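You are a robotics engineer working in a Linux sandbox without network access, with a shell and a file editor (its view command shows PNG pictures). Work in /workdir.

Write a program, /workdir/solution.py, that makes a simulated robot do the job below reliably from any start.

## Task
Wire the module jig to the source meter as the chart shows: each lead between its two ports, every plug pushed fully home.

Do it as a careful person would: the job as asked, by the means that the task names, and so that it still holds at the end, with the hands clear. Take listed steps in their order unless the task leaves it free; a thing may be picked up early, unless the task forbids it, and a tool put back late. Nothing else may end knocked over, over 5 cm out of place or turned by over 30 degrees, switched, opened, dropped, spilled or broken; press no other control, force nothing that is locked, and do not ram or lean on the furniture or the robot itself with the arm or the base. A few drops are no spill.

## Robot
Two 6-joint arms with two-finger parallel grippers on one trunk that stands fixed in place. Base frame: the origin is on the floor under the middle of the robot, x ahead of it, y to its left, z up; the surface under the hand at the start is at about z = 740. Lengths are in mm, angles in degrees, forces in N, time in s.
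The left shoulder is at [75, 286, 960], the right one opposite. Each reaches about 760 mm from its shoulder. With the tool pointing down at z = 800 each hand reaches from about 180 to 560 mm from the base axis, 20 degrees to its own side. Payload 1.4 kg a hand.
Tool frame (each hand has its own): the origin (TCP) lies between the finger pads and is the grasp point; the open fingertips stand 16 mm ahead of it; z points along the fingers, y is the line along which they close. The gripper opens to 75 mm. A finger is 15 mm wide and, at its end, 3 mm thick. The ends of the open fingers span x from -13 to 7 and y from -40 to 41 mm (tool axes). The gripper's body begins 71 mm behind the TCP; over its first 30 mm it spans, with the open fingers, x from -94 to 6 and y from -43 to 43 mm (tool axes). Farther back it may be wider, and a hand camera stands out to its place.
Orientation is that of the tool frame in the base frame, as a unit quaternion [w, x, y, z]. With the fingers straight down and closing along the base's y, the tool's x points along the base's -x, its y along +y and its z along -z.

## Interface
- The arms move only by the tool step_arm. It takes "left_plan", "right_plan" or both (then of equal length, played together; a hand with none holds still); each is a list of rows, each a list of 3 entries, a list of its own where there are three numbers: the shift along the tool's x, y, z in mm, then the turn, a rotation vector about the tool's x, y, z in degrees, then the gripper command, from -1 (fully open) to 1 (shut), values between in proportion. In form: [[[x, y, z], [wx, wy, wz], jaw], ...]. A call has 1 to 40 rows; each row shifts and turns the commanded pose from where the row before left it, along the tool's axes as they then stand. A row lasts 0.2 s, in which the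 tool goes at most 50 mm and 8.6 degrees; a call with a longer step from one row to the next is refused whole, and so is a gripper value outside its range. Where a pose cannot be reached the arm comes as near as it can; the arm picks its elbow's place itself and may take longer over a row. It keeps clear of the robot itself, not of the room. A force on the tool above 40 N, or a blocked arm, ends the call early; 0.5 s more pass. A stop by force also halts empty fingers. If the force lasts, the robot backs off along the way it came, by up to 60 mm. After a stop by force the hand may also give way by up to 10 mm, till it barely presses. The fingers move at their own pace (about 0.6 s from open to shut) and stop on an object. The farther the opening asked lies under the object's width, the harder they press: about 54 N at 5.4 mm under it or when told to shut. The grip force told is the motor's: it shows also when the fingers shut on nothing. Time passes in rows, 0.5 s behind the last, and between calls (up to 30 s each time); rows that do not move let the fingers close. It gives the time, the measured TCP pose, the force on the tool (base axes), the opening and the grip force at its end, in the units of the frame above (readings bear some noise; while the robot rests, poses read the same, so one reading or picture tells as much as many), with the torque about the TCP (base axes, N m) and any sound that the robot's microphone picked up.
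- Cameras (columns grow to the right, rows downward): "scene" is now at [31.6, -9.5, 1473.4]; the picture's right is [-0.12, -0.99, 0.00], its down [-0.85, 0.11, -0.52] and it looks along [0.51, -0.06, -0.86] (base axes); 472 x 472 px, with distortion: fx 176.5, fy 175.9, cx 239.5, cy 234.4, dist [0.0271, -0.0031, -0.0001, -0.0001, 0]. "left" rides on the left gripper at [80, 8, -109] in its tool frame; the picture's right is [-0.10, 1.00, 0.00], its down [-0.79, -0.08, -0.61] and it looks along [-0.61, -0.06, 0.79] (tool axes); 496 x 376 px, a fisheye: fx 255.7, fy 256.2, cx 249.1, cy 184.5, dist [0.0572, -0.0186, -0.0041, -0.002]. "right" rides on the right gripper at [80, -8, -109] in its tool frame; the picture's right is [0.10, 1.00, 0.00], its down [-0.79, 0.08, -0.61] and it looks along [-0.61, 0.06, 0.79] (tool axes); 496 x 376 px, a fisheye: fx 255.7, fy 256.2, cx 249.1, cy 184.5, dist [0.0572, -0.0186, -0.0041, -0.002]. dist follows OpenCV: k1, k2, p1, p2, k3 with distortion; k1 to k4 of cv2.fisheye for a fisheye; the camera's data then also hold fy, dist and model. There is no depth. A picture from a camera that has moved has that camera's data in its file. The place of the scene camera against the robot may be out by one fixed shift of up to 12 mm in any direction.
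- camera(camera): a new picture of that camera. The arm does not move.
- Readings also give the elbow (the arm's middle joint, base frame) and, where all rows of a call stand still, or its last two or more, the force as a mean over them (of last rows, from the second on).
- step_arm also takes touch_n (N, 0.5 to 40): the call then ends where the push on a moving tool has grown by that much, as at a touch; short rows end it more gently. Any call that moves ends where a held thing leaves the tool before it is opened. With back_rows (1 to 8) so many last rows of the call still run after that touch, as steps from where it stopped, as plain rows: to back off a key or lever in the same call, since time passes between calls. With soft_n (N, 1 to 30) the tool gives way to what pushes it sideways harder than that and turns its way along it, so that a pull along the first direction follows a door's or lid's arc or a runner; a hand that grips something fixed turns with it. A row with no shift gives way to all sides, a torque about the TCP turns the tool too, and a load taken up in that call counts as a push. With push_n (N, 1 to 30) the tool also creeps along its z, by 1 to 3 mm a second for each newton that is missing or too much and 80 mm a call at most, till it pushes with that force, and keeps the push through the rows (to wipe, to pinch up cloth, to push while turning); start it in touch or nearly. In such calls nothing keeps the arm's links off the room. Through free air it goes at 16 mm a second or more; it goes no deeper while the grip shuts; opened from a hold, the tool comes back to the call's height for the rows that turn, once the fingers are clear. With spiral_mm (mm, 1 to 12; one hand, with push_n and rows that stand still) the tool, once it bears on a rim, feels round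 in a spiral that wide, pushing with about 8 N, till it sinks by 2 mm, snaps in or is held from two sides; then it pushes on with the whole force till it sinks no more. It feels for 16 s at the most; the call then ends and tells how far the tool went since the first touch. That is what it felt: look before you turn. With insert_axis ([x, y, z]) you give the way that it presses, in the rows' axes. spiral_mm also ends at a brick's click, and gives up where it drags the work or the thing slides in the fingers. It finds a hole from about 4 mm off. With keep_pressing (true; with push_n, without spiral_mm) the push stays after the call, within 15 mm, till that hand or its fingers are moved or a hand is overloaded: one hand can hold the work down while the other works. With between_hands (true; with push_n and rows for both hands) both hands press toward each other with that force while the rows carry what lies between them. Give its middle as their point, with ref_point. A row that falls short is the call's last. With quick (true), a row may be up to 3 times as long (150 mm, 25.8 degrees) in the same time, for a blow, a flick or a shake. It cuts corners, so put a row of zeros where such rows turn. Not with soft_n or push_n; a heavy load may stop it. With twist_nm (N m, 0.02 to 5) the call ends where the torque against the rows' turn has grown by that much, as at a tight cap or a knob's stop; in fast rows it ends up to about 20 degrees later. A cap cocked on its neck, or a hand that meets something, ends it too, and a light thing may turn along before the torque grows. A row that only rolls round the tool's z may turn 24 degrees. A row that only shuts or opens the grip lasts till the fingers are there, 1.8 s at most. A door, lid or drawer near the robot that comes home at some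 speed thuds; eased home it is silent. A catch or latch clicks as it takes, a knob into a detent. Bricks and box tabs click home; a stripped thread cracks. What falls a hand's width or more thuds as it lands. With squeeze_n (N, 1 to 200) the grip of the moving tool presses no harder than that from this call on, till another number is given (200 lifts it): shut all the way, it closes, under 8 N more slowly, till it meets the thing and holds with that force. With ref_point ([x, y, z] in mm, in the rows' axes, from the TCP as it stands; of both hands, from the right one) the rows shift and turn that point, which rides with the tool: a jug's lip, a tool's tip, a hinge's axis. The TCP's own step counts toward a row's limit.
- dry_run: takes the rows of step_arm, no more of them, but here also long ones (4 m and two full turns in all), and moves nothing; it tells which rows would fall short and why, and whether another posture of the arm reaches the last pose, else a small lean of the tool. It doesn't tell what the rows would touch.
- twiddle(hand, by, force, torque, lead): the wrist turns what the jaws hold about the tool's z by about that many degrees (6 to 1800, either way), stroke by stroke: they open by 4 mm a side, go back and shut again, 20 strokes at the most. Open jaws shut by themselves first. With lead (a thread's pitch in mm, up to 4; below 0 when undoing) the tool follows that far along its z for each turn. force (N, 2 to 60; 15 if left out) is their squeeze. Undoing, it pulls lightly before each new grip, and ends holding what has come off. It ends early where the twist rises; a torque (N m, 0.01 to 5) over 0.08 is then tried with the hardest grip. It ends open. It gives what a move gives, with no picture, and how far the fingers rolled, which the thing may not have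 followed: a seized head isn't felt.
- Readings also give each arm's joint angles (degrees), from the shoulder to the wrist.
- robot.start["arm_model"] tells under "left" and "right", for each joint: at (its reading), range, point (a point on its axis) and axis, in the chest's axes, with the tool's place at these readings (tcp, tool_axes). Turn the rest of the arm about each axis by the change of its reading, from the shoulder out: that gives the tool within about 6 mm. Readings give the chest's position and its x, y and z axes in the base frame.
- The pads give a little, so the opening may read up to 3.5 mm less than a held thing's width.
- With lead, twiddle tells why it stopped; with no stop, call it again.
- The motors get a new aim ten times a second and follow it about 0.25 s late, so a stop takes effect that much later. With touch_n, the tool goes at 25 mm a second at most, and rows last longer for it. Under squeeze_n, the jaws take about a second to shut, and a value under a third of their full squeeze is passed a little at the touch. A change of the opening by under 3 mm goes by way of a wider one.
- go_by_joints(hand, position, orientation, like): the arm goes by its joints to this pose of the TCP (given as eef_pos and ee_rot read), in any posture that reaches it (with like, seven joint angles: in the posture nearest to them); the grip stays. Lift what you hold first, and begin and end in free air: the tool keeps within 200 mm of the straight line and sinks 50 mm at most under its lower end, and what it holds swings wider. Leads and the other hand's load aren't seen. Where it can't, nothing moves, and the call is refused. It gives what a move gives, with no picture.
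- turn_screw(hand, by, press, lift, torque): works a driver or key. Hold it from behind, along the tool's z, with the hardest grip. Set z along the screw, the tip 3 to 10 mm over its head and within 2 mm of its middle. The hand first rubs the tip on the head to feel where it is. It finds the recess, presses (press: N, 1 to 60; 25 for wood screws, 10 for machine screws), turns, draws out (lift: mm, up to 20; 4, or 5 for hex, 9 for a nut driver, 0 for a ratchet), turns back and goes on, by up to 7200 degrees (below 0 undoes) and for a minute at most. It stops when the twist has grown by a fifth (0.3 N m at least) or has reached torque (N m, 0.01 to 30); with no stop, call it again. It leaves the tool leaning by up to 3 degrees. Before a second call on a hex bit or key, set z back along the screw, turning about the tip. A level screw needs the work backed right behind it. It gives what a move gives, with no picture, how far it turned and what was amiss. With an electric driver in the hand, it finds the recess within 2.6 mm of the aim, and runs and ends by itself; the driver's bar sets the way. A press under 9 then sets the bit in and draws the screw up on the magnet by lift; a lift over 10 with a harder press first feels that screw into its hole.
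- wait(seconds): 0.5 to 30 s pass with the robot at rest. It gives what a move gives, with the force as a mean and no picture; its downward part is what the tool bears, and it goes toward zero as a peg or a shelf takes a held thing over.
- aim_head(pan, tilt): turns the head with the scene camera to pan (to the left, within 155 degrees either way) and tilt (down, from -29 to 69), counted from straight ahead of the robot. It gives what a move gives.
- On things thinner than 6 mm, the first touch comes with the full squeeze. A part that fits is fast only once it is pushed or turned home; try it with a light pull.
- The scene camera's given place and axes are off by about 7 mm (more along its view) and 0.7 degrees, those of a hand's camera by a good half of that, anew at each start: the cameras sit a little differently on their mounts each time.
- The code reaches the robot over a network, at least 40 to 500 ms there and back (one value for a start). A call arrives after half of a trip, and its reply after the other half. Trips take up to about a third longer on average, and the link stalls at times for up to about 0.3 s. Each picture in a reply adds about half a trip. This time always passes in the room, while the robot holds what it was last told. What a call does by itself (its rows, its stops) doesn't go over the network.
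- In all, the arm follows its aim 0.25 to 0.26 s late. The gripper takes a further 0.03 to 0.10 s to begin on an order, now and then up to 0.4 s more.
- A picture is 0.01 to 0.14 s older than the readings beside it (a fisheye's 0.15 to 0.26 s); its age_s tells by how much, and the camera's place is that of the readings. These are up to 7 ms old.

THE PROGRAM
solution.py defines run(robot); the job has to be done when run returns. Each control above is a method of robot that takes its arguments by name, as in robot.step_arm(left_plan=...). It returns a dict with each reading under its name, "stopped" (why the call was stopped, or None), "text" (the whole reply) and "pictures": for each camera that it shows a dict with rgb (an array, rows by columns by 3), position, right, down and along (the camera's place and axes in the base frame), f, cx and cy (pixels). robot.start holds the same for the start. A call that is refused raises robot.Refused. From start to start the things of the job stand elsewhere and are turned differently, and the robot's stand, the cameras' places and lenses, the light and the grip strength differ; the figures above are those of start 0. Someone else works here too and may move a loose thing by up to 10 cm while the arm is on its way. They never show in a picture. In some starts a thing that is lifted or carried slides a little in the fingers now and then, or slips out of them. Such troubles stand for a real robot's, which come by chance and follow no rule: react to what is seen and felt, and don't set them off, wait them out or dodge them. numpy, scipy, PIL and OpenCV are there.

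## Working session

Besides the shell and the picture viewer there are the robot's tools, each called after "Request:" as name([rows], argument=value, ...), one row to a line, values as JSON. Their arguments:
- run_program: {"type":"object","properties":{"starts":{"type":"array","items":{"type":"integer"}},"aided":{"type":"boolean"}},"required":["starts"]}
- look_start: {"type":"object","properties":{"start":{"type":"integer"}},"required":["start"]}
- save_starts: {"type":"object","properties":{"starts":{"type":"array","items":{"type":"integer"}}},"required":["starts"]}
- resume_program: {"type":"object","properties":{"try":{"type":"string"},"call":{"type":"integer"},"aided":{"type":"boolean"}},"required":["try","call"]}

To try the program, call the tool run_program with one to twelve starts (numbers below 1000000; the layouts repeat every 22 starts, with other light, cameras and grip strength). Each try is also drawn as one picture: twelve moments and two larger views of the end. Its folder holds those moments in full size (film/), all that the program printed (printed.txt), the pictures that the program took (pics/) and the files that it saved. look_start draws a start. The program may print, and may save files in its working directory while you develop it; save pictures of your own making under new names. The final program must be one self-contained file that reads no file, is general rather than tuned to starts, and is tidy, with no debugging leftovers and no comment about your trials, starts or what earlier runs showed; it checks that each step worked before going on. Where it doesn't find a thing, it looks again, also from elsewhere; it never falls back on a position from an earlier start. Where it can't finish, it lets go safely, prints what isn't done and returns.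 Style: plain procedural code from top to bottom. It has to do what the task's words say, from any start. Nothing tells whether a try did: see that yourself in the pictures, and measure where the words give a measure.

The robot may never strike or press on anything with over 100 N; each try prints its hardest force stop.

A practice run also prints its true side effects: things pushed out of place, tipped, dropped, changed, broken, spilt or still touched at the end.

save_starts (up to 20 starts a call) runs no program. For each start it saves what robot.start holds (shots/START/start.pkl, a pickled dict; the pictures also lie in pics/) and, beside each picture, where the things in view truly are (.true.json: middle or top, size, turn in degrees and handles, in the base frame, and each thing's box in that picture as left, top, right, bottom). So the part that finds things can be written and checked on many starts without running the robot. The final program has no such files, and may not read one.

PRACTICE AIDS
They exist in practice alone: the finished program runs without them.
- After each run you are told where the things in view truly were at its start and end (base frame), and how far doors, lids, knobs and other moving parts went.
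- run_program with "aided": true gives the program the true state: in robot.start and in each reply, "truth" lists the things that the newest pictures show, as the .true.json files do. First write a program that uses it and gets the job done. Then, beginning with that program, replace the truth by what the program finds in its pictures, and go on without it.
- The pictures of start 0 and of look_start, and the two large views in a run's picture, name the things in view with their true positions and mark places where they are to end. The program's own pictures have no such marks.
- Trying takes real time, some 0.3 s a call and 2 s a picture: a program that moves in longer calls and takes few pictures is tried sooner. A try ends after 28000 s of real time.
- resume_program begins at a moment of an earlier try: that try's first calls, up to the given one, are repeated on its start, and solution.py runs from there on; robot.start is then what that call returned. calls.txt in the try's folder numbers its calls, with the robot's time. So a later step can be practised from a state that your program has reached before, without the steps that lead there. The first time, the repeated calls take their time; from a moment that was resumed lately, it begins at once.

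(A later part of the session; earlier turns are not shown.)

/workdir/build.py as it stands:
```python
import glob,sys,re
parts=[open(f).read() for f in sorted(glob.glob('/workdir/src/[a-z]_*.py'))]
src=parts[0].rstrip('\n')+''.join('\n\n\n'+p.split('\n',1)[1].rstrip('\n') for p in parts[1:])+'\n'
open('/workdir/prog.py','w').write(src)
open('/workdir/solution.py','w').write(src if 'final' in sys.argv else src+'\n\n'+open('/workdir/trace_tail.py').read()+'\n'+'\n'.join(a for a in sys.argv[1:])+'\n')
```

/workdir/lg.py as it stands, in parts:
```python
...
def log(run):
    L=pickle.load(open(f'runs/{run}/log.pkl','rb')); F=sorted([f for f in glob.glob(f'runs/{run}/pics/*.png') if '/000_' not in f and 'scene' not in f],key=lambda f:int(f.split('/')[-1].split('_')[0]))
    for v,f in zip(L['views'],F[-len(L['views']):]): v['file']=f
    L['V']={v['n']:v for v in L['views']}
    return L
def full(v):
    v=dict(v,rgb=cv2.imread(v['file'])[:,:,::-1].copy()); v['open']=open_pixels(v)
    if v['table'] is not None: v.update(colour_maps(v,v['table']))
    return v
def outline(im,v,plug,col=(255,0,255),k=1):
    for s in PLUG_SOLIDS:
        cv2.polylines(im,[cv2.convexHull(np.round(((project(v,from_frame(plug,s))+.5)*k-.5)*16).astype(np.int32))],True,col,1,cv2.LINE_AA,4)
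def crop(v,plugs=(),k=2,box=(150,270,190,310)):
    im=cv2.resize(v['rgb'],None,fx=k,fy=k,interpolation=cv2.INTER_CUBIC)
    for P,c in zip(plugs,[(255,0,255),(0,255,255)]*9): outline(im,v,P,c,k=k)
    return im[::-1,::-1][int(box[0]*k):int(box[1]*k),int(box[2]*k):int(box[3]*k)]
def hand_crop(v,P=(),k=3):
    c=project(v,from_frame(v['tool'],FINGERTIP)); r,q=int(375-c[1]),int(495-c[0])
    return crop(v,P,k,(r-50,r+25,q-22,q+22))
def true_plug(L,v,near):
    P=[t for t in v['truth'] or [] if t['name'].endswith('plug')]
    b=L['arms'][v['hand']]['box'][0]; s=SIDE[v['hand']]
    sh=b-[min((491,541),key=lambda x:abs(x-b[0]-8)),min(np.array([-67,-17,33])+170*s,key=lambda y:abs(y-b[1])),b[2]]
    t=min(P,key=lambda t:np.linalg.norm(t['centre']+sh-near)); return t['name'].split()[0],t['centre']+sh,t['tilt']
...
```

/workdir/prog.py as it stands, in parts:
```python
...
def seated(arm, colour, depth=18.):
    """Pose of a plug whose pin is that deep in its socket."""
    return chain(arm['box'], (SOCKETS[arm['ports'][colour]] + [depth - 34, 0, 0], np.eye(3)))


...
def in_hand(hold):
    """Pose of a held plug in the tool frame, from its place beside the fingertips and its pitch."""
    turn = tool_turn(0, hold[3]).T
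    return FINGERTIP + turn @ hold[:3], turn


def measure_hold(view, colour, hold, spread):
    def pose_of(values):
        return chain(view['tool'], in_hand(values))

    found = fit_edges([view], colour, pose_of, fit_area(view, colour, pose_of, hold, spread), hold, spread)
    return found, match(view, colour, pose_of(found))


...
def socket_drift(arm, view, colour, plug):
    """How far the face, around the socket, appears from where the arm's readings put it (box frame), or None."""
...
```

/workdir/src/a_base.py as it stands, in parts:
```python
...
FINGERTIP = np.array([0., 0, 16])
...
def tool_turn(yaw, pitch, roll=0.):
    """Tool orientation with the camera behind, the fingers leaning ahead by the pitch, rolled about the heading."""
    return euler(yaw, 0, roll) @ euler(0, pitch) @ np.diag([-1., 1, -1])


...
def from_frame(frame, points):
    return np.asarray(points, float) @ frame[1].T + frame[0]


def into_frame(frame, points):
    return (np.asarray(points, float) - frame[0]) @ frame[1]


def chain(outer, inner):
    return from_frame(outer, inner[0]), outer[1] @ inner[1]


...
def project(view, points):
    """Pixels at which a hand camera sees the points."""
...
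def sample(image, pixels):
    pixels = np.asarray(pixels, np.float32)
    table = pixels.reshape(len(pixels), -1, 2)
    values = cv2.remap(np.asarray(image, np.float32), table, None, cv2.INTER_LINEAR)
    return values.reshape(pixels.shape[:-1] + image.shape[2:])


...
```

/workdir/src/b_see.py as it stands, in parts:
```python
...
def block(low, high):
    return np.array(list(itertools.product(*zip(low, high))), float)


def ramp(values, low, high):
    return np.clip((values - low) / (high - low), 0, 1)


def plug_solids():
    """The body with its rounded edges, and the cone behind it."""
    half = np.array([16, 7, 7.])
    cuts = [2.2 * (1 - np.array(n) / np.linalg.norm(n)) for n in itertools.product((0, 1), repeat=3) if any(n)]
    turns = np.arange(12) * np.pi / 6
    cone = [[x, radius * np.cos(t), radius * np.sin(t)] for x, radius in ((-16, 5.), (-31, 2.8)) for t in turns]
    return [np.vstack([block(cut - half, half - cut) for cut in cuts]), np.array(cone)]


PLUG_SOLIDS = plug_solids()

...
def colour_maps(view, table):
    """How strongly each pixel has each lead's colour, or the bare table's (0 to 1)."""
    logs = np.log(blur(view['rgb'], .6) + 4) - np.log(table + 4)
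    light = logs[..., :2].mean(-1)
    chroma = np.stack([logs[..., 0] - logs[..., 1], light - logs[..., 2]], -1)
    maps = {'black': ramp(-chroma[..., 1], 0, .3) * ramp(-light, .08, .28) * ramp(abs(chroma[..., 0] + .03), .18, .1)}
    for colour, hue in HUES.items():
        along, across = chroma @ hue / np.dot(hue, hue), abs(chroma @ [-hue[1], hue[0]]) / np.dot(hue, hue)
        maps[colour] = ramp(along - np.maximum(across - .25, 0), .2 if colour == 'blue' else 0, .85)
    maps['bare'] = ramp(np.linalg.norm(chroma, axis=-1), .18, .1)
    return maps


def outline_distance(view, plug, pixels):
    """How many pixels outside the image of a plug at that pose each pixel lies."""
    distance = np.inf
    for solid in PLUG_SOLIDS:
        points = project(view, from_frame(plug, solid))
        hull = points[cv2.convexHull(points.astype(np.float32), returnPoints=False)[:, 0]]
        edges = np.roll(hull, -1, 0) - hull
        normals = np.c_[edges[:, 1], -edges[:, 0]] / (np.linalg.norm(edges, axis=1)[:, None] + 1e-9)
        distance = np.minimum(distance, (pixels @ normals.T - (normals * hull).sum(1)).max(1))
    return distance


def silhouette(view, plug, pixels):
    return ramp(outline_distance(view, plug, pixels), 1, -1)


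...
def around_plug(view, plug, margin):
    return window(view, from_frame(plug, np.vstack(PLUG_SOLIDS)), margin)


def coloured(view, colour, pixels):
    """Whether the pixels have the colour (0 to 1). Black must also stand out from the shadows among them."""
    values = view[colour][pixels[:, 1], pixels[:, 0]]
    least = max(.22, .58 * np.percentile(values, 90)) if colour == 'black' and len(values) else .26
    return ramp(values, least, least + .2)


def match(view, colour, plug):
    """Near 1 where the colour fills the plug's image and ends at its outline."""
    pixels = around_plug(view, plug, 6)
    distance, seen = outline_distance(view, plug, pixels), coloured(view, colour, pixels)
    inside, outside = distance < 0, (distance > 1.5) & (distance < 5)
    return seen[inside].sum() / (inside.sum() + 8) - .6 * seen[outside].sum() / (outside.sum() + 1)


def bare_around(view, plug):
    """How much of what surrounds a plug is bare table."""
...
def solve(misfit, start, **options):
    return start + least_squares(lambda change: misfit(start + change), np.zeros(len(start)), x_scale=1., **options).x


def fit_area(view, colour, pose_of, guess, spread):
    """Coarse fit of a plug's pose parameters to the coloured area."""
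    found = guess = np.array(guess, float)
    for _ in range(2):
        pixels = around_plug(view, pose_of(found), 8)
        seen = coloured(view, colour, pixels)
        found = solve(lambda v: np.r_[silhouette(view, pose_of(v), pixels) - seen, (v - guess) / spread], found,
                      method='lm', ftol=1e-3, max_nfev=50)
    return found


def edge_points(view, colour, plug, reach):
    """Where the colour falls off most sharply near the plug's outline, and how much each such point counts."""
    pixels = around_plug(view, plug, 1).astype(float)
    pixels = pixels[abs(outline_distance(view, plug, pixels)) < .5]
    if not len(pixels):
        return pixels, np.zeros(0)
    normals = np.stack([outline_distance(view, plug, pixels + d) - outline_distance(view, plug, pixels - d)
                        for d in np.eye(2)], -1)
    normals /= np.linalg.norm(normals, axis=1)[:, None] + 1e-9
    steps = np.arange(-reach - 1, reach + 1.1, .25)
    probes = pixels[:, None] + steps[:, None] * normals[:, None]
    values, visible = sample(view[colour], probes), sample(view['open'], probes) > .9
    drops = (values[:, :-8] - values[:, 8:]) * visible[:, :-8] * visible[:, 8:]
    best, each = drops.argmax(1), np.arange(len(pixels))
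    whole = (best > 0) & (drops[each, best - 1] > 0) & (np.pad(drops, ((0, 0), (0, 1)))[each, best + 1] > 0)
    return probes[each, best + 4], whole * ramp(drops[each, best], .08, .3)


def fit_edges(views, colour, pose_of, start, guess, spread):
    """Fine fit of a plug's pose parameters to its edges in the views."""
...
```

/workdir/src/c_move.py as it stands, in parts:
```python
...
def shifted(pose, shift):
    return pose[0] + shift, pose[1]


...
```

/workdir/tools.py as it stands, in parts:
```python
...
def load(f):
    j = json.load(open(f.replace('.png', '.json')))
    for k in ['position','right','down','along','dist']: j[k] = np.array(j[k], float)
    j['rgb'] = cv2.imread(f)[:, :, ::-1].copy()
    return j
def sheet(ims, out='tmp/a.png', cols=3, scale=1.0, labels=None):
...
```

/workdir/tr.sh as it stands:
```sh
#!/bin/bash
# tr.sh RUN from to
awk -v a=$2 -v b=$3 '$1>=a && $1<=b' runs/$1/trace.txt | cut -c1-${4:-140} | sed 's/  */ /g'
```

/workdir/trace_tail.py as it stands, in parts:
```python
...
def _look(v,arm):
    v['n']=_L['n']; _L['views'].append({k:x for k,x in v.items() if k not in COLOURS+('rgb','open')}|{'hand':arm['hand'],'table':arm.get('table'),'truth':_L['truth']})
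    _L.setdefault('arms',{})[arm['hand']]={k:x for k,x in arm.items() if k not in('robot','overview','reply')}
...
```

View /workdir/tmp/a.png

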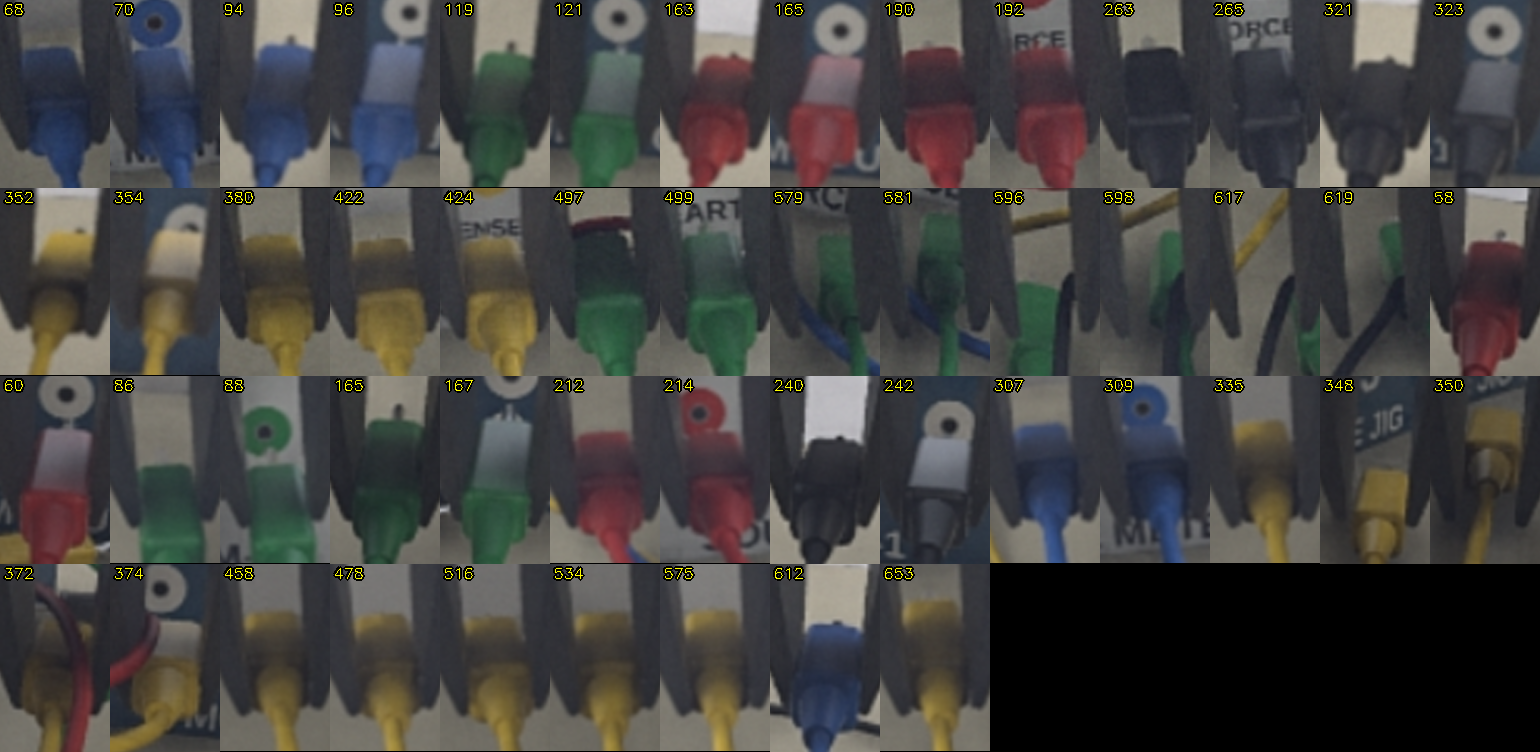

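```bash
cd /workdir && cat > ed.py <<'E'
def sub(f,a,b,n=1):
    f='/workdir/src/'+f; s=open(f).read(); assert a in s,(f,a); open(f,'w').write(s.replace(a,b,n))
def func(f,name,text):
    """replace top-level function by text ('' removes)"""
    import re
    f='/workdir/src/'+f; s=open(f).read(); m=re.search(r'^def %s\(.*?(?=\n\n\n|\n*\Z)'%name,s,re.S|re.M); assert m,name
    s=s[:m.start()]+text.strip('\n')+s[m.end():]; open(f,'w').write(re.sub(r'\n{4,}','\n\n\n',s))
E
python - <<'E'
from ed import *
B='b_see.py'
sub(B,'''def plug_solids():
    """The body with its rounded edges, and the cone behind it."""
    half = np.array([16, 7, 7.])
''','''def plug_solids(front):
    """The body with its rounded edges, up to the given x, and the cone behind it."""
''')
sub(B,'block(cut - half, half - cut)','block(cut - [16, 7, 7], [front, 7, 7] - cut)')
sub(B,'PLUG_SOLIDS = plug_solids()','''PLUG_SOLIDS = plug_solids(16)
PLUG_REAR = plug_solids(-11)        # seen from close behind, only this part keeps its colour: the top mirrors the room''')
func(B,'outline_distance','''
def outline_distance(view, plug, pixels, solids=PLUG_SOLIDS):
    """How many pixels outside the image of a plug at that pose each pixel lies."""
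    distance = np.inf
    for solid in solids:
        points = project(view, from_frame(plug, solid))
        hull = points[cv2.convexHull(points.astype(np.float32), returnPoints=False)[:, 0]]
        edges = np.roll(hull, -1, 0) - hull
        normals = np.c_[edges[:, 1], -edges[:, 0]] / (np.linalg.norm(edges, axis=1)[:, None] + 1e-9)
        distance = np.minimum(distance, (pixels @ normals.T - (normals * hull).sum(1)).max(1))
    return distance
''')
func(B,'silhouette','''
def matt_part(view, plug):
    return PLUG_REAR if np.linalg.norm(plug[0] - view['camera'][0]) < 195 and from_behind(view, plug) else PLUG_SOLIDS


def from_behind(view, plug):
    x, y, z = into_frame(plug, view['camera'][0])
    return np.hypot(y / 2, z) < -.7 * x
''')
func(B,'matt_part','')
func(B,'from_behind','''
def matt_part(view, plug):
    x, y, z = into_frame(plug, view['camera'][0])
    return PLUG_REAR if np.hypot(y / 2, z) < -.75 * x else PLUG_SOLIDS
''')
func(B,'match','''
def match(view, colour, plug):
    """Near 1 where the colour fills the plug's image and ends at its outline."""
    pixels = around_plug(view, plug, 6)
    seen = coloured(view, colour, pixels)
    inside = outline_distance(view, plug, pixels, matt_part(view, plug)) < 0
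    outside = abs(outline_distance(view, plug, pixels) - 3.25) < 1.75
    return seen[inside].sum() / (inside.sum() + 8) - .6 * seen[outside].sum() / (outside.sum() + 1)
''')
func(B,'fit_area','''
def fit_area(view, colour, pose_of, guess, spread):
    """Coarse fit of a plug's pose parameters to the coloured area."""
    found = guess = np.array(guess, float)
    parts = matt_part(view, pose_of(guess)), PLUG_SOLIDS

    def misfit(values):
        least, most = (ramp(outline_distance(view, pose_of(values), pixels, solids), 1, -1) for solids in parts)
        return np.r_[np.clip(seen, least, most) - seen, (values - guess) / spread]

    for _ in range(2):
        pixels = around_plug(view, pose_of(found), 8)
        seen = coloured(view, colour, pixels)
        found = solve(misfit, found, method='lm', ftol=1e-3, max_nfev=50)
    return found
''')
func(B,'edge_points','''
def edge_points(view, colour, plug, reach):
    """Where the colour falls off or the picture changes most near the plug's outline, and how much each point counts."""
    pixels = around_plug(view, plug, 1).astype(float)
    pixels = pixels[abs(outline_distance(view, plug, pixels)) < .5]
    if not len(pixels):
        return pixels, np.zeros(0)
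    normals = np.stack([outline_distance(view, plug, pixels + d) - outline_distance(view, plug, pixels - d)
                        for d in np.eye(2)], -1)
    normals /= np.linalg.norm(normals, axis=1)[:, None] + 1e-9
    steps = np.arange(-reach - 1, reach + 1.1, .25)
    probes = pixels[:, None] + steps[:, None] * normals[:, None]
    values, logs, visible = sample(view[colour], probes), sample(view['logs'], probes), sample(view['open'], probes) > .9
    change = np.linalg.norm(logs[:, :-8] - logs[:, 8:], axis=-1)
    drops = (.7 * (values[:, :-8] - values[:, 8:]) + .4 * change) * visible[:, :-8] * visible[:, 8:]
    best, each = drops.argmax(1), np.arange(len(pixels))
    whole = (best > 0) & (drops[each, best - 1] > 0) & (np.pad(drops, ((0, 0), (0, 1)))[each, best + 1] > 0)
    return probes[each, best + 4], whole * ramp(drops[each, best], .08, .3)
''')
sub(B,"    maps['bare'] = ramp(np.linalg.norm(chroma, axis=-1), .18, .1)\n    return maps","    return dict(maps, logs=logs, bare=ramp(np.linalg.norm(chroma, axis=-1), .18, .1))")
E
sed -i "s/COLOURS+('rgb','open')/COLOURS+('rgb','open','logs','bare')/" trace_tail.py; python build.py
cat > t12.py <<'E'
from lg import *
import os
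if not os.path.exists('tmp/hand.pkl'):
  D=[]
  for run in ('014_start14','014_start19','014_start3','013_start1','013_start10'):
    L=log(run); k=0
    for v in L['views']:
        if 11<v['opening']<15.5:
            k+=1
            if k<=3:
                tip=from_frame(v['tool'],FINGERTIP); c,p,tilt=true_plug(L,v,tip)
                pitch=np.degrees(np.arctan2(-v['tool'][1][2,0],-v['tool'][1][2,2]))+90-tilt
                h=np.r_[tool_turn(0,pitch)@(into_frame(v['tool'],p)-FINGERTIP),pitch]
                if h[0]<24: D.append((run,k,c,h,{a:b for a,b in v.items() if a!='bare'}))
        else: k=0
  pickle.dump(D,open('tmp/hand.pkl','wb'))
D=pickle.load(open('tmp/hand.pkl','rb'))
if __name__=='__main__':
  ims=[];lab=[]
  for run,k,c,h,v in D:
    v=full(v)
    if k==1: h0=np.array([8,0,4.3 if h[2]>0 else h[2],h[3]])
    f,s=measure_hold(v,c,h0,(6,.5,.7,1.5))
    print('\n%s %d %s %s'%(run[9:],v['n'],c,h) if k==1 else '','|',f,'%.2f'%s,end='')
    if k==1: f1=f
    if s<.6 or abs(f-f1).max()>2.5: ims.append(hand_crop(v,[chain(v['tool'],in_hand(f))],k=2.5)); lab.append(v['n']); ims.append(hand_crop(dict(v,rgb=(np.dstack([v[c],v[c],v['open']*.5])*255).astype(np.uint8)),k=2.5)); lab.append('')
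  sheet(ims[:56],cols=14,labels=lab)
E
python t12.py
```

```text
14 68 blue [ 6.8  2.6  3.8 32.3] | [ 7.  -0.2  4.3 32.4] 0.92 | [ 6.2 -0.4  4.3 32.4] 0.81 | [ 7.2 -0.3  4.5 31.1] 0.78
14 94 blue [ 7.6  0.8  3.4 26.2] | [ 7.  -0.5  4.  26.3] 0.89 | [ 6.3 -0.2  4.3 25.5] 0.81 | [ 6.2 -0.1  4.3 25.2] 0.85
14 119 green [ 7.3 -0.8  1.1 26. ] | [ 3.8 -0.5  3.7 26.9] 0.85 | [ 3.4 -0.4  4.1 25.5] 0.89 | [ 3.  -0.3  4.1 25.6] 0.90
14 163 red [ 4.2 -0.2  2.8 32. ] | [ 3.4 -0.1  4.  32.3] 0.90 | [ 2.1  0.   4.3 31.6] 0.87 | [ 2.8  0.1  4.5 31.2] 0.84
14 190 red [ 3.4 -2.3  3.7 30.3] | [ 4.4  0.   4.4 29.2] 0.87 | [ 4.2 -0.2  4.5 29.1] 0.92 | [ 3.9 -0.3  4.5 29.1] 0.92
14 263 black [-0.8 -0.5  5.  26.6] | [ 2.7 -0.   4.3 26. ] 0.83 | [ 2.5 -0.2  4.5 25.3] 0.89 | [ 2.7 -0.3  4.5 25.4] 0.88
14 321 black [ 0.6  0.5  3.7 32. ] | [-0.8 -0.2  3.9 31.7] 0.74 | [-0.6  0.   4.3 30.5] 0.74 | [-0.7  0.1  4.4 30.2] 0.75
14 352 yellow [13.9  0.2  2.6 31.1] | [10.9  0.2  4.3 31.6] 0.39 | [10.8 -0.1  4.4 30.5] 0.45 | [ 9.9 -0.   4.4 30.8] 0.46
14 380 yellow [ 3.4 -0.9  4.  31.6] | [ 6.7 -0.2  4.4 31.1] 0.74
14 422 yellow [-0.5  1.9  4.7 32.7] | [ 3.9 -0.2  4.4 31.8] 0.87 | [ 3.6 -0.4  4.5 31.3] 0.89 | [ 3.3 -0.3  4.5 31.6] 0.88
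14 497 green [ 1.6  1.1  5.6 26.9] | [ 4.3 -0.3  4.3 26.9] 0.92 | [ 4.5 -0.4  4.5 26.1] 0.93 | [ 4.4 -0.4  4.5 26.1] 0.93
19 58 red [ 2.4 -1.8  4.5 25. ] | [ 2.5  0.1  4.2 24.6] 0.89 | [ 2.1  0.2  4.5 23.6] 0.90 | [ 1.8  0.2  4.4 24.3] 0.91
19 86 green [ 1.5  1.3 -6.2 23.2] | [ 1.9  0.2 -6.3 22.1] 0.94 | [ 1.7  0.1 -6.2 22.2] 0.95 | [ 1.6  0.  -6.3 22.4] 0.88
19 165 green [ 5.8  0.1  6.  20.1] | [ 5.  -0.   4.4 19.2] 0.92 | [ 4.9  0.1  4.4 19.3] 0.94 | [ 4.9  0.1  4.4 19.3] 0.93
19 212 red [ 8.   0.1  2.5 31.9] | [ 5.4  0.2  4.2 31.6] 0.83 | [ 5.1 -0.1  4.2 31.7] 0.73 | [ 5.3 -0.   4.4 30.5] 0.78
19 240 black [ 1.8 -0.9  4.2 32.3] | [ 1.2  0.3  3.9 32.5] 0.74 | [-2.6 -0.1  4.1 31.6] 0.78 | [-1.6  0.3  4.4 31.5] 0.77
19 307 blue [10.3 -0.6  4.2 34.5] | [12.1 -0.   4.6 33.6] 0.88 | [11.4 -0.1  4.5 33.8] 0.68 | [11.5 -0.2  4.5 34.1] 0.68
19 335 yellow [11.8 -0.1  3.2 30.9] | [10.7 -0.   4.5 29.8] 0.35
19 372 yellow [ 6.5  0.8  5.5 35.2] | [-4.1 -0.2  4.  34.5] 0.26 | [ 5.9  0.3  4.6 33.6] 0.81 | [ 6.1  0.2  4.6 33.8] 0.65
19 458 yellow [10.2 -0.5  4.3 32.6] | [ 9.9  0.1  4.6 31.1] 0.43
19 478 yellow [ 9.7 -0.1  2.7 31.3] | [ 7.5  0.1  4.4 30.3] 0.52
19 516 yellow [ 6.3 -0.2  3.  31.8] | [ 5.6 -0.2  4.5 30.6] 0.69
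19 534 yellow [ 9.1 -1.   2.7 29.8] | [ 7.5  0.3  4.5 28.4] 0.58
19 575 yellow [10.8 -0.8  2.9 30.6] | [10.1  0.3  4.5 29.5] 0.36
19 612 blue [ 3.3  0.9  5.1 30.9] | [ 2.2 -0.   3.9 31.5] 0.88
19 653 yellow [11.7 -0.9  4.4 25.4] | [11.7  0.2  4.6 23.9] 0.42
3 68 green [ 3.4 -0.3  4.8 30. ] | [ 5.6 -0.2  4.6 28.4] 0.91 | [ 5.4 -0.4  4.6 28.5] 0.87 | [ 5.1 -0.4  4.3 29.8] 0.75
3 100 black [ 5.3 -0.3  2.5 32.1] | [ 3.4 -0.2  4.2 31.9] 0.86 | [ 3.9 -0.4  4.4 32.2] 0.86 | [ 2.6 -0.2  4.3 31.1] 0.77
3 128 black [ 7.4  1.1  4.5 29.3] | [ 5.8  0.4  4.3 29.3] 0.84 | [ 5.8  0.5  4.6 28.5] 0.81 | [ 6.3  0.4  4.5 28.4] 0.78
3 155 blue [ 5.5  0.2  2.9 32.6] | [ 4.6 -0.2  4.2 32.1] 0.92 | [ 3.8 -0.3  4.3 32.2] 0.82 | [ 4.2 -0.3  4.3 32.2] 0.78
3 180 blue [15.3 -0.1  4.8 31.4] | [15.2 -0.1  4.5 30.9] 0.81 | [14.2  0.1  4.8 29.5] 0.62 | [13.4  0.3  4.8 29.7] 0.62
3 216 red [ 6.5  1.3  3.8 32.2] | [ 4.8 -0.3  4.  31.8] 0.85 | [ 3.9 -0.2  4.4 30.8] 0.87 | [ 4.1 -0.   4.4 31. ] 0.84
3 287 green [11.  -0.3  7.1 14.2] | [ 8.5  1.   4.8 13.5] 0.73
3 305 green [ 5.2  0.3  4.3 34.1] | [ 4.7  0.3  4.3 34.4] 0.90
3 325 green [ 5.9  0.6  4.3 32.5] | [ 3.9  0.1  4.2 32.6] 0.92
3 343 green [ 6.2  0.   4.1 31.9] | [ 4.4  0.   4.1 32.1] 0.91
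3 361 green [ 7.8  0.4  4.2 31.9] | [ 5.3 -0.   4.  32.5] 0.91
3 379 yellow [ 9.9  1.3  4.6 26.4] | [ 7.3  0.   4.2 26.6] 0.75
3 397 yellow [ 4.  -0.3  3.3 31.7] | [ 1.8  0.   4.2 30.7] 0.90 | [ 0.9 -0.3  4.3 31.4] 0.79 | [ 1.4 -0.2  4.3 31.1] 0.76
3 422 yellow [10.4 -2.1  3.9 32.8] | [ 6.5  0.3  4.5 32.4] 0.80
3 440 yellow [13.1  0.5  3.7 31.9] | [ 8.   0.1  4.3 32.2] 0.57
3 458 yellow [11.9  0.6  3.9 31.3] | [ 8.4  0.3  4.5 31.2] 0.55
3 483 yellow [10.1  0.4  3.2 32.5] | [ 6.4  0.   4.3 32.5] 0.65 | [ 5.7  0.1  4.5 31.4] 0.79 | [ 5.5  0.2  4.4 31.9] 0.80
3 515 green [ 6.5  0.9  4.2 32. ] | [ 4.6 -0.3  3.9 32.4] 0.91 | [ 4.4  0.2  4.4 31.3] 0.89 | [ 3.5  0.1  4.4 31.3] 0.90
1 53 blue [ 6.7  2.1  3.2 32.2] | [ 6.1  0.   4.2 32.1] 0.90 | [ 5.1 -0.   4.2 32.1] 0.78 | [ 5.6 -0.1  4.3 31.8] 0.75
1 78 blue [17.7 -0.2  0.8 24.1] | [16.2 -0.4  4.1 25.3] 0.88 | [15.2 -0.2  4.4 23.9] 0.74 | [14.8 -0.2  4.4 24.3] 0.74
1 102 red [ 5.9 -0.7  1.2 32. ] | [ 5.8 -0.   4.2 31.8] 0.78 | [ 5.2  0.1  4.4 30.4] 0.85 | [ 4.6  0.1  4.4 31.5] 0.86
1 129 black [ 8.1  1.6 -8.8 26.9] | [ 7.6 -0.3 -8.4 26. ] 0.88 | [ 7.4 -0.5 -8.3 25.8] 0.85 | [ 7.5 -0.5 -8.4 26.4] 0.87
10 53 red [ 7.6 -2.3  4.1 32.2] | [ 6.2  0.1  4.5 31.1] 0.81 | [ 5.6  0.2  4.5 30.7] 0.84 | [ 5.7  0.1  4.5 30.9] 0.85
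10 77 green [ 8.3 -2.1  4.7 20.2] | [ 5.4  0.1  4.5 19.1] 0.92 | [ 5.2  0.2  4.6 18.8] 0.92 | [ 5.1  0.2  4.6 18.8] 0.92
10 103 blue [ 6.1  4.9  1.7 31.9] | [ 3.9  0.   4.  32.4] 0.92 | [ 3.4 -0.3  4.2 31.9] 0.77 | [ 3.6 -0.1  4.3 30.9] 0.75
10 130 blue [21.7 -1.5  5.6 24.2] | [23.3  0.4  4.8 23.3] 0.85 | [24.8  0.3  4.8 23.8] 0.69 | [23.1 -0.1  4.8 22.8] 0.74
```

View /workdir/tmp/a.png

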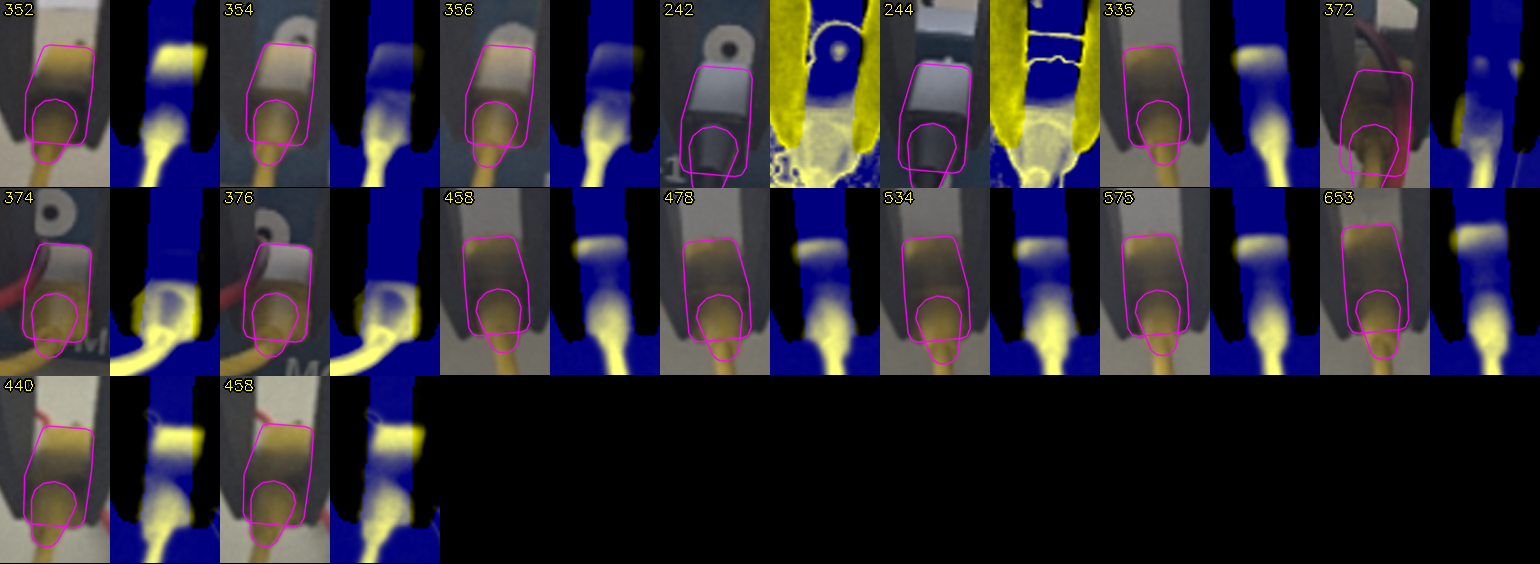

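```bash
cd /workdir && cat > t13.py <<'E'
from lg import *
ims=[];lab=[]
for run in ('014_start3','014_start14'):
    L=log(run)
    for v in L['views'][-4:]:
        v=full(v); arm=L['arms'][v['hand']]; P=[]
        for c in arm['filled']:
            d=socket_drift(arm,v,c,seated(arm,c))
            if d is None: print(run,v['n'],c,None); continue
            pose_of=lambda q: shifted(seated(arm,c,q[0]),arm['box'][1]@(d+[0,q[1],q[2]]))
            g=np.array([18.,0,0]); sp=(6,1,.2)
            f=fit_edges([v],c,pose_of,fit_area(v,c,pose_of,g,sp),g,sp); P.append(pose_of(f))
            print(run,v['n'],c,d,f,'%.2f'%match(v,c,P[-1]),fit_edges([v],c,pose_of,g,g,sp))
        ims.append(crop(v,P,1.5,(150,310,110,380))); lab.append(v['n'])
sheet(ims,cols=4,labels=lab)
E
python t13.py
```

```text
014_start3 541 green None
014_start3 541 black None
014_start3 541 blue None
014_start3 541 yellow None
014_start3 543 green None
014_start3 543 black None
014_start3 543 blue [ 0.  -2.  -5.5] [18.5 -0.6  0. ] 0.90 [18.2 -0.7  0. ]
014_start3 543 yellow [ 0.  -1.5 -5. ] [17.4 -0.6  0. ] 0.91 [17.6 -0.6  0. ]
014_start3 546 black [0.  1.5 0.5] [20.8  0.1  0. ] 0.80 [16.9  0.1 -0. ]
014_start3 546 blue [0. 2. 1.] [16.3 -0.6  0. ] 0.81 [16.3 -0.6  0. ]
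014_start3 546 red [0. 2. 1.] [19.5 -0.1  0. ] 0.00 [19.5 -0.1  0. ]
014_start3 546 yellow [0. 2. 1.] [20.  -0.3 -0. ] -0.00 [20.  -0.4 -0. ]
014_start3 546 green [0. 2. 1.] [20.2 -0.1  0. ] 0.00 [20.3 -0.1  0. ]
014_start3 548 black [0.  0.  2.5] [19.9 -0.   0. ] 0.77 [19.9 -0.   0. ]
014_start3 548 blue [0. 0. 2.] [16.3  0.2  0. ] 0.77 [16.3  0.3  0. ]
014_start3 548 red [ 0.  -0.5  1.5] [20.   0.2  0. ] 0.00 [19.9  0.3  0. ]
014_start3 548 yellow [0. 0. 1.] [19.9 -0.2 -0. ] 0.00 [19.9 -0.2 -0. ]
014_start3 548 green [0.  0.  1.5] [20.4  0.2  0. ] 0.00 [20.4  0.2  0. ]
014_start14 698 blue [ 0.  0. -3.] [16.  -0.4  0. ] 0.88 [16.  -0.4  0. ]
014_start14 698 red [ 0.   0.5 -2.5] [16.1  0.4  0. ] 0.92 [16.   0.4 -0. ]
014_start14 698 black [ 0.  -0.5 -3. ] [20.   0.3 -0. ] 0.25 [20.1  0.3 -0. ]
014_start14 698 yellow [ 0.   0.  -2.5] [15.5  0.3  0. ] 0.87 [15.5  0.3  0. ]
014_start14 700 blue [ 0.  0. -1.] [16.2 -0.2 -0. ] 0.91 [16.1 -0.2 -0. ]
014_start14 700 red [ 0.  0. -1.] [16.3  0.2 -0. ] 0.93 [16.3  0.2 -0. ]
014_start14 700 black [ 0.  -0.5 -1.5] [19.6 -0.   0. ] -0.12 [19.6 -0.1  0. ]
014_start14 700 yellow [ 0.  0. -1.] [15.5  0.1  0. ] 0.92 [15.5  0.1  0. ]
014_start14 703 blue [ 0.  0. -1.] [16.8 -0.8  0. ] 0.76 [16.8 -0.8  0. ]
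014_start14 703 green [ 0.  0. -1.] [17.2 -0.5  0. ] 0.95 [17.2 -0.5  0. ]
014_start14 703 red [ 0.  0. -1.] [20.4  0.3  0. ] 0.00 [20.2  0.2  0. ]
014_start14 703 black [ 0.  0. -1.] [22.6  0.3 -0. ] 0.14 [22.7  0.3 -0. ]
014_start14 703 yellow [ 0.  0. -1.] [16.8  0.4  0. ] 0.95 [16.9  0.4  0. ]
014_start14 705 blue [0.  0.  2.5] [16.1  0.3  0. ] 0.75 [16.   0.3  0. ]
014_start14 705 green [0. 0. 2.] [17.   0.5  0. ] 0.97 [17.   0.5  0. ]
014_start14 705 red [0. 0. 2.] [20.5 -0.3 -0. ] 0.00 [20.5 -0.2 -0. ]
014_start14 705 black [0.  0.  2.5] [21.4  0.6  0. ] 0.15 [21.3  0.3  0. ]
014_start14 705 yellow [0. 0. 2.] [16.5  0.1 -0. ] 0.96 [16.5  0.1 -0. ]
```

View /workdir/tmp/a.png

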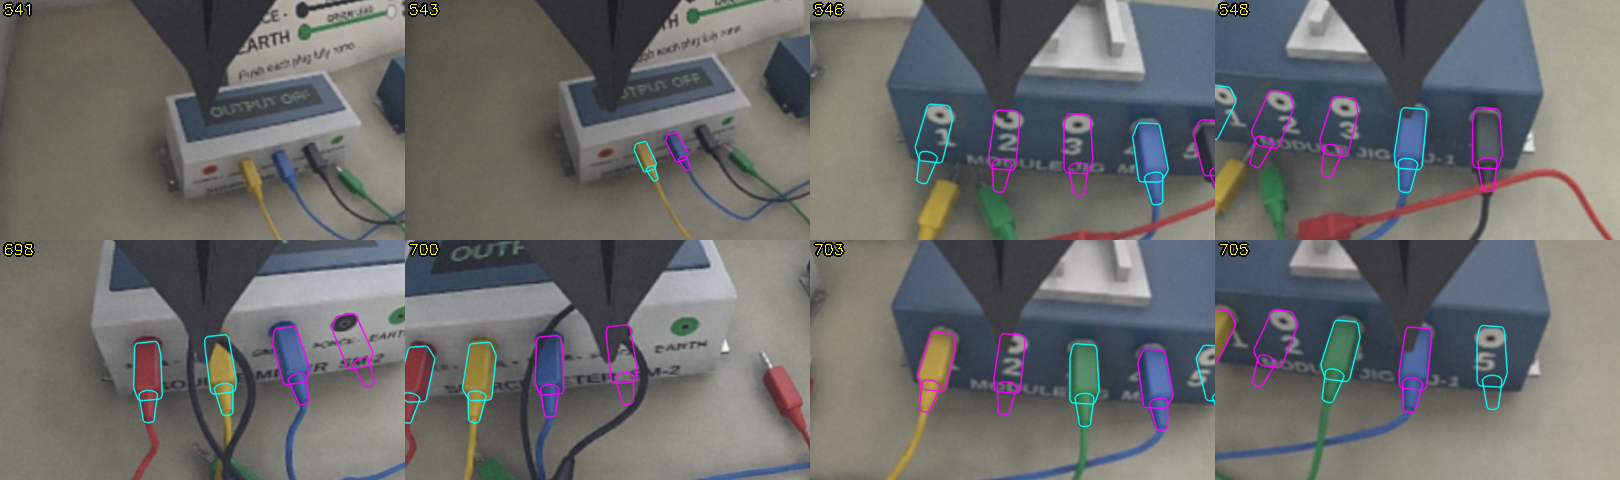

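```bash
cd /workdir && ./tr.sh 014_start3 534 560 230; grep -h '!!' runs/014_start{3,14,19}/trace.txt | grep -v snap | cut -c1-200; ./tr.sh 014_start14 134 148
```

```text
536 survey l-red[333,-92,89]
536 hover_over L {red L [333.5 -91.9 747.0 88.8] {-30 12 10 -3.71 33.50 66.00 True} True 276.66} t=1091
537 !! None ['left hand out of reach, approached as far as the arm can: row 12 (row 12: joint 4 at its end (1 is at the shoulder); short by 11.0 mm and 2.0 degrees)']
538 fit 1 [326.5 -79.9 747.8 91.8] 0.97 err [5.3 7.4 0.8] tilt 90 tipz 869.63
538 hover_over -> None
540 !! None ['left hand out of reach, approached as far as the arm can: row 2 (row 2: joint 4 at its end (1 is at the shoulder); short by 7.0 mm and 1.0 degrees)']
542 !! None ['left hand out of reach, approached as far as the arm can: row 1 (row 1: joint 4 at its end (1 is at the shoulder); short by 43.0 mm and 2.0 degrees)']
544 !! None ['left hand out of reach, approached as far as the arm can: row 1 (row 1: joint 4 at its end (1 is at the shoulder); short by 48.0 mm and 2.0 degrees)']
79  !! stopped in row 11 (left hand): the arm was blocked; the commanded pose is now the measured one []
468  !! None ['left hand out of reach, approached as far as the arm can: row 12 (row 12: joint 4 at its end (1 is at the shoulder); short by 8.0 mm and 2.0 degrees)']
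498 !! None ['left hand out of reach, approached as far as the arm can: row 1 (row 1: joint 4 at its end (1 is at the shoulder); short by 29.0 mm and 2.0 degrees)']
501 !! None ['left hand out of reach, approached as far as the arm can: row 1 (row 1: joint 4 at its end (1 is at the shoulder); short by 35.0 mm and 3.0 degrees)']
527  !! stopped in row 10 (right hand): the arm was blocked; the commanded pose is now the measured one []
537  !! None ['left hand out of reach, approached as far as the arm can: row 12 (row 12: joint 4 at its end (1 is at the shoulder); short by 11.0 mm and 2.0 degrees)']
540 !! None ['left hand out of reach, approached as far as the arm can: row 2 (row 2: joint 4 at its end (1 is at the shoulder); short by 7.0 mm and 1.0 degrees)']
542 !! None ['left hand out of reach, approached as far as the arm can: row 1 (row 1: joint 4 at its end (1 is at the shoulder); short by 43.0 mm and 2.0 degrees)']
544 !! None ['left hand out of reach, approached as far as the arm can: row 1 (row 1: joint 4 at its end (1 is at the shoulder); short by 48.0 mm and 2.0 degrees)']
146  !! stopped in row 3 (left hand): the held thing left the tool; the commanded pose is now the measured one []
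333  !! stopped in row 9 (right hand): the arm was blocked; the commanded pose is now the measured one []
588 !! stopped in row 18 (left hand): the force on the tool passed its limit at 40 N (the readings are from after the stop); the commanded pose is now the measured one []
609 !! stopped in row 15 (left hand): the force on the tool passed its limit at 40 N (the readings are from after the stop); the commanded pose is now the measured one []
628 !! None ['heard: pop']
316  !! stopped in row 10 (left hand): the arm was blocked; the commanded pose is now the measured one []
499  !! stopped in row 4 (right hand): the force on the tool passed its limit at 40 N (the readings are from after the stop); the commanded pose is now the measured one []
135 survey l-red[426,96,91] r-red[439,-416,273] l-yel[332,152,89] r-yel[332,-362,270] l-bla[367,156,89] r-bla[361,-357,269] l-gre[472,121,68
135 hover_over L {green L [471.5 120.9 747.0 68.0] {0 32 -30 -8.00 20.00 55.00 True} True 32.99} t=278
137 fit 1 [471.5 121.6 747.0 69.1] 0.97 err [-14.7 -1.8 -0.0] tilt 90 tipz 808.23
137 hover_over -> ([471.5 121.6 747.0 69.1] {0 20 -30 -8.00 26.00 45.60 True} #137)
137 pick_up L green [471.5 121.6 747.0 69.1] {0 20 -30 -8.00 26.00 45.60 True} #137 t=286
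139 fit 1 [470.8 121.5 746.5 69.1] 0.95 err [-15.0 -1.3 -0.5] tilt 90 tipz 765.31
139 fit 2 [472.3 122.8 745.3 68.9] 0.96 err [-13.3 -2.3 -1.7] tilt 90 tipz 765.31
139 fit 1 [472.0 122.5 745.3 69.1] 0.96 err [-13.7 -2.0 -1.7] tilt 90 tipz 765.31
141 fit 1 [471.6 122.2 745.4 69.1] 0.87 err [-14.1 -1.7 -1.6] tilt 90 tipz 747.08
142 grip 0 14.70 55.00
143 grip 26.00 25.70 0.10
145 grip 0 12.70 55.30
146 !! stopped in row 3 (left hand): the held thing left the tool; the commanded pose is now the measured one []
146 pick_up -> None
147 grip 11.00 11.00 0.10
```

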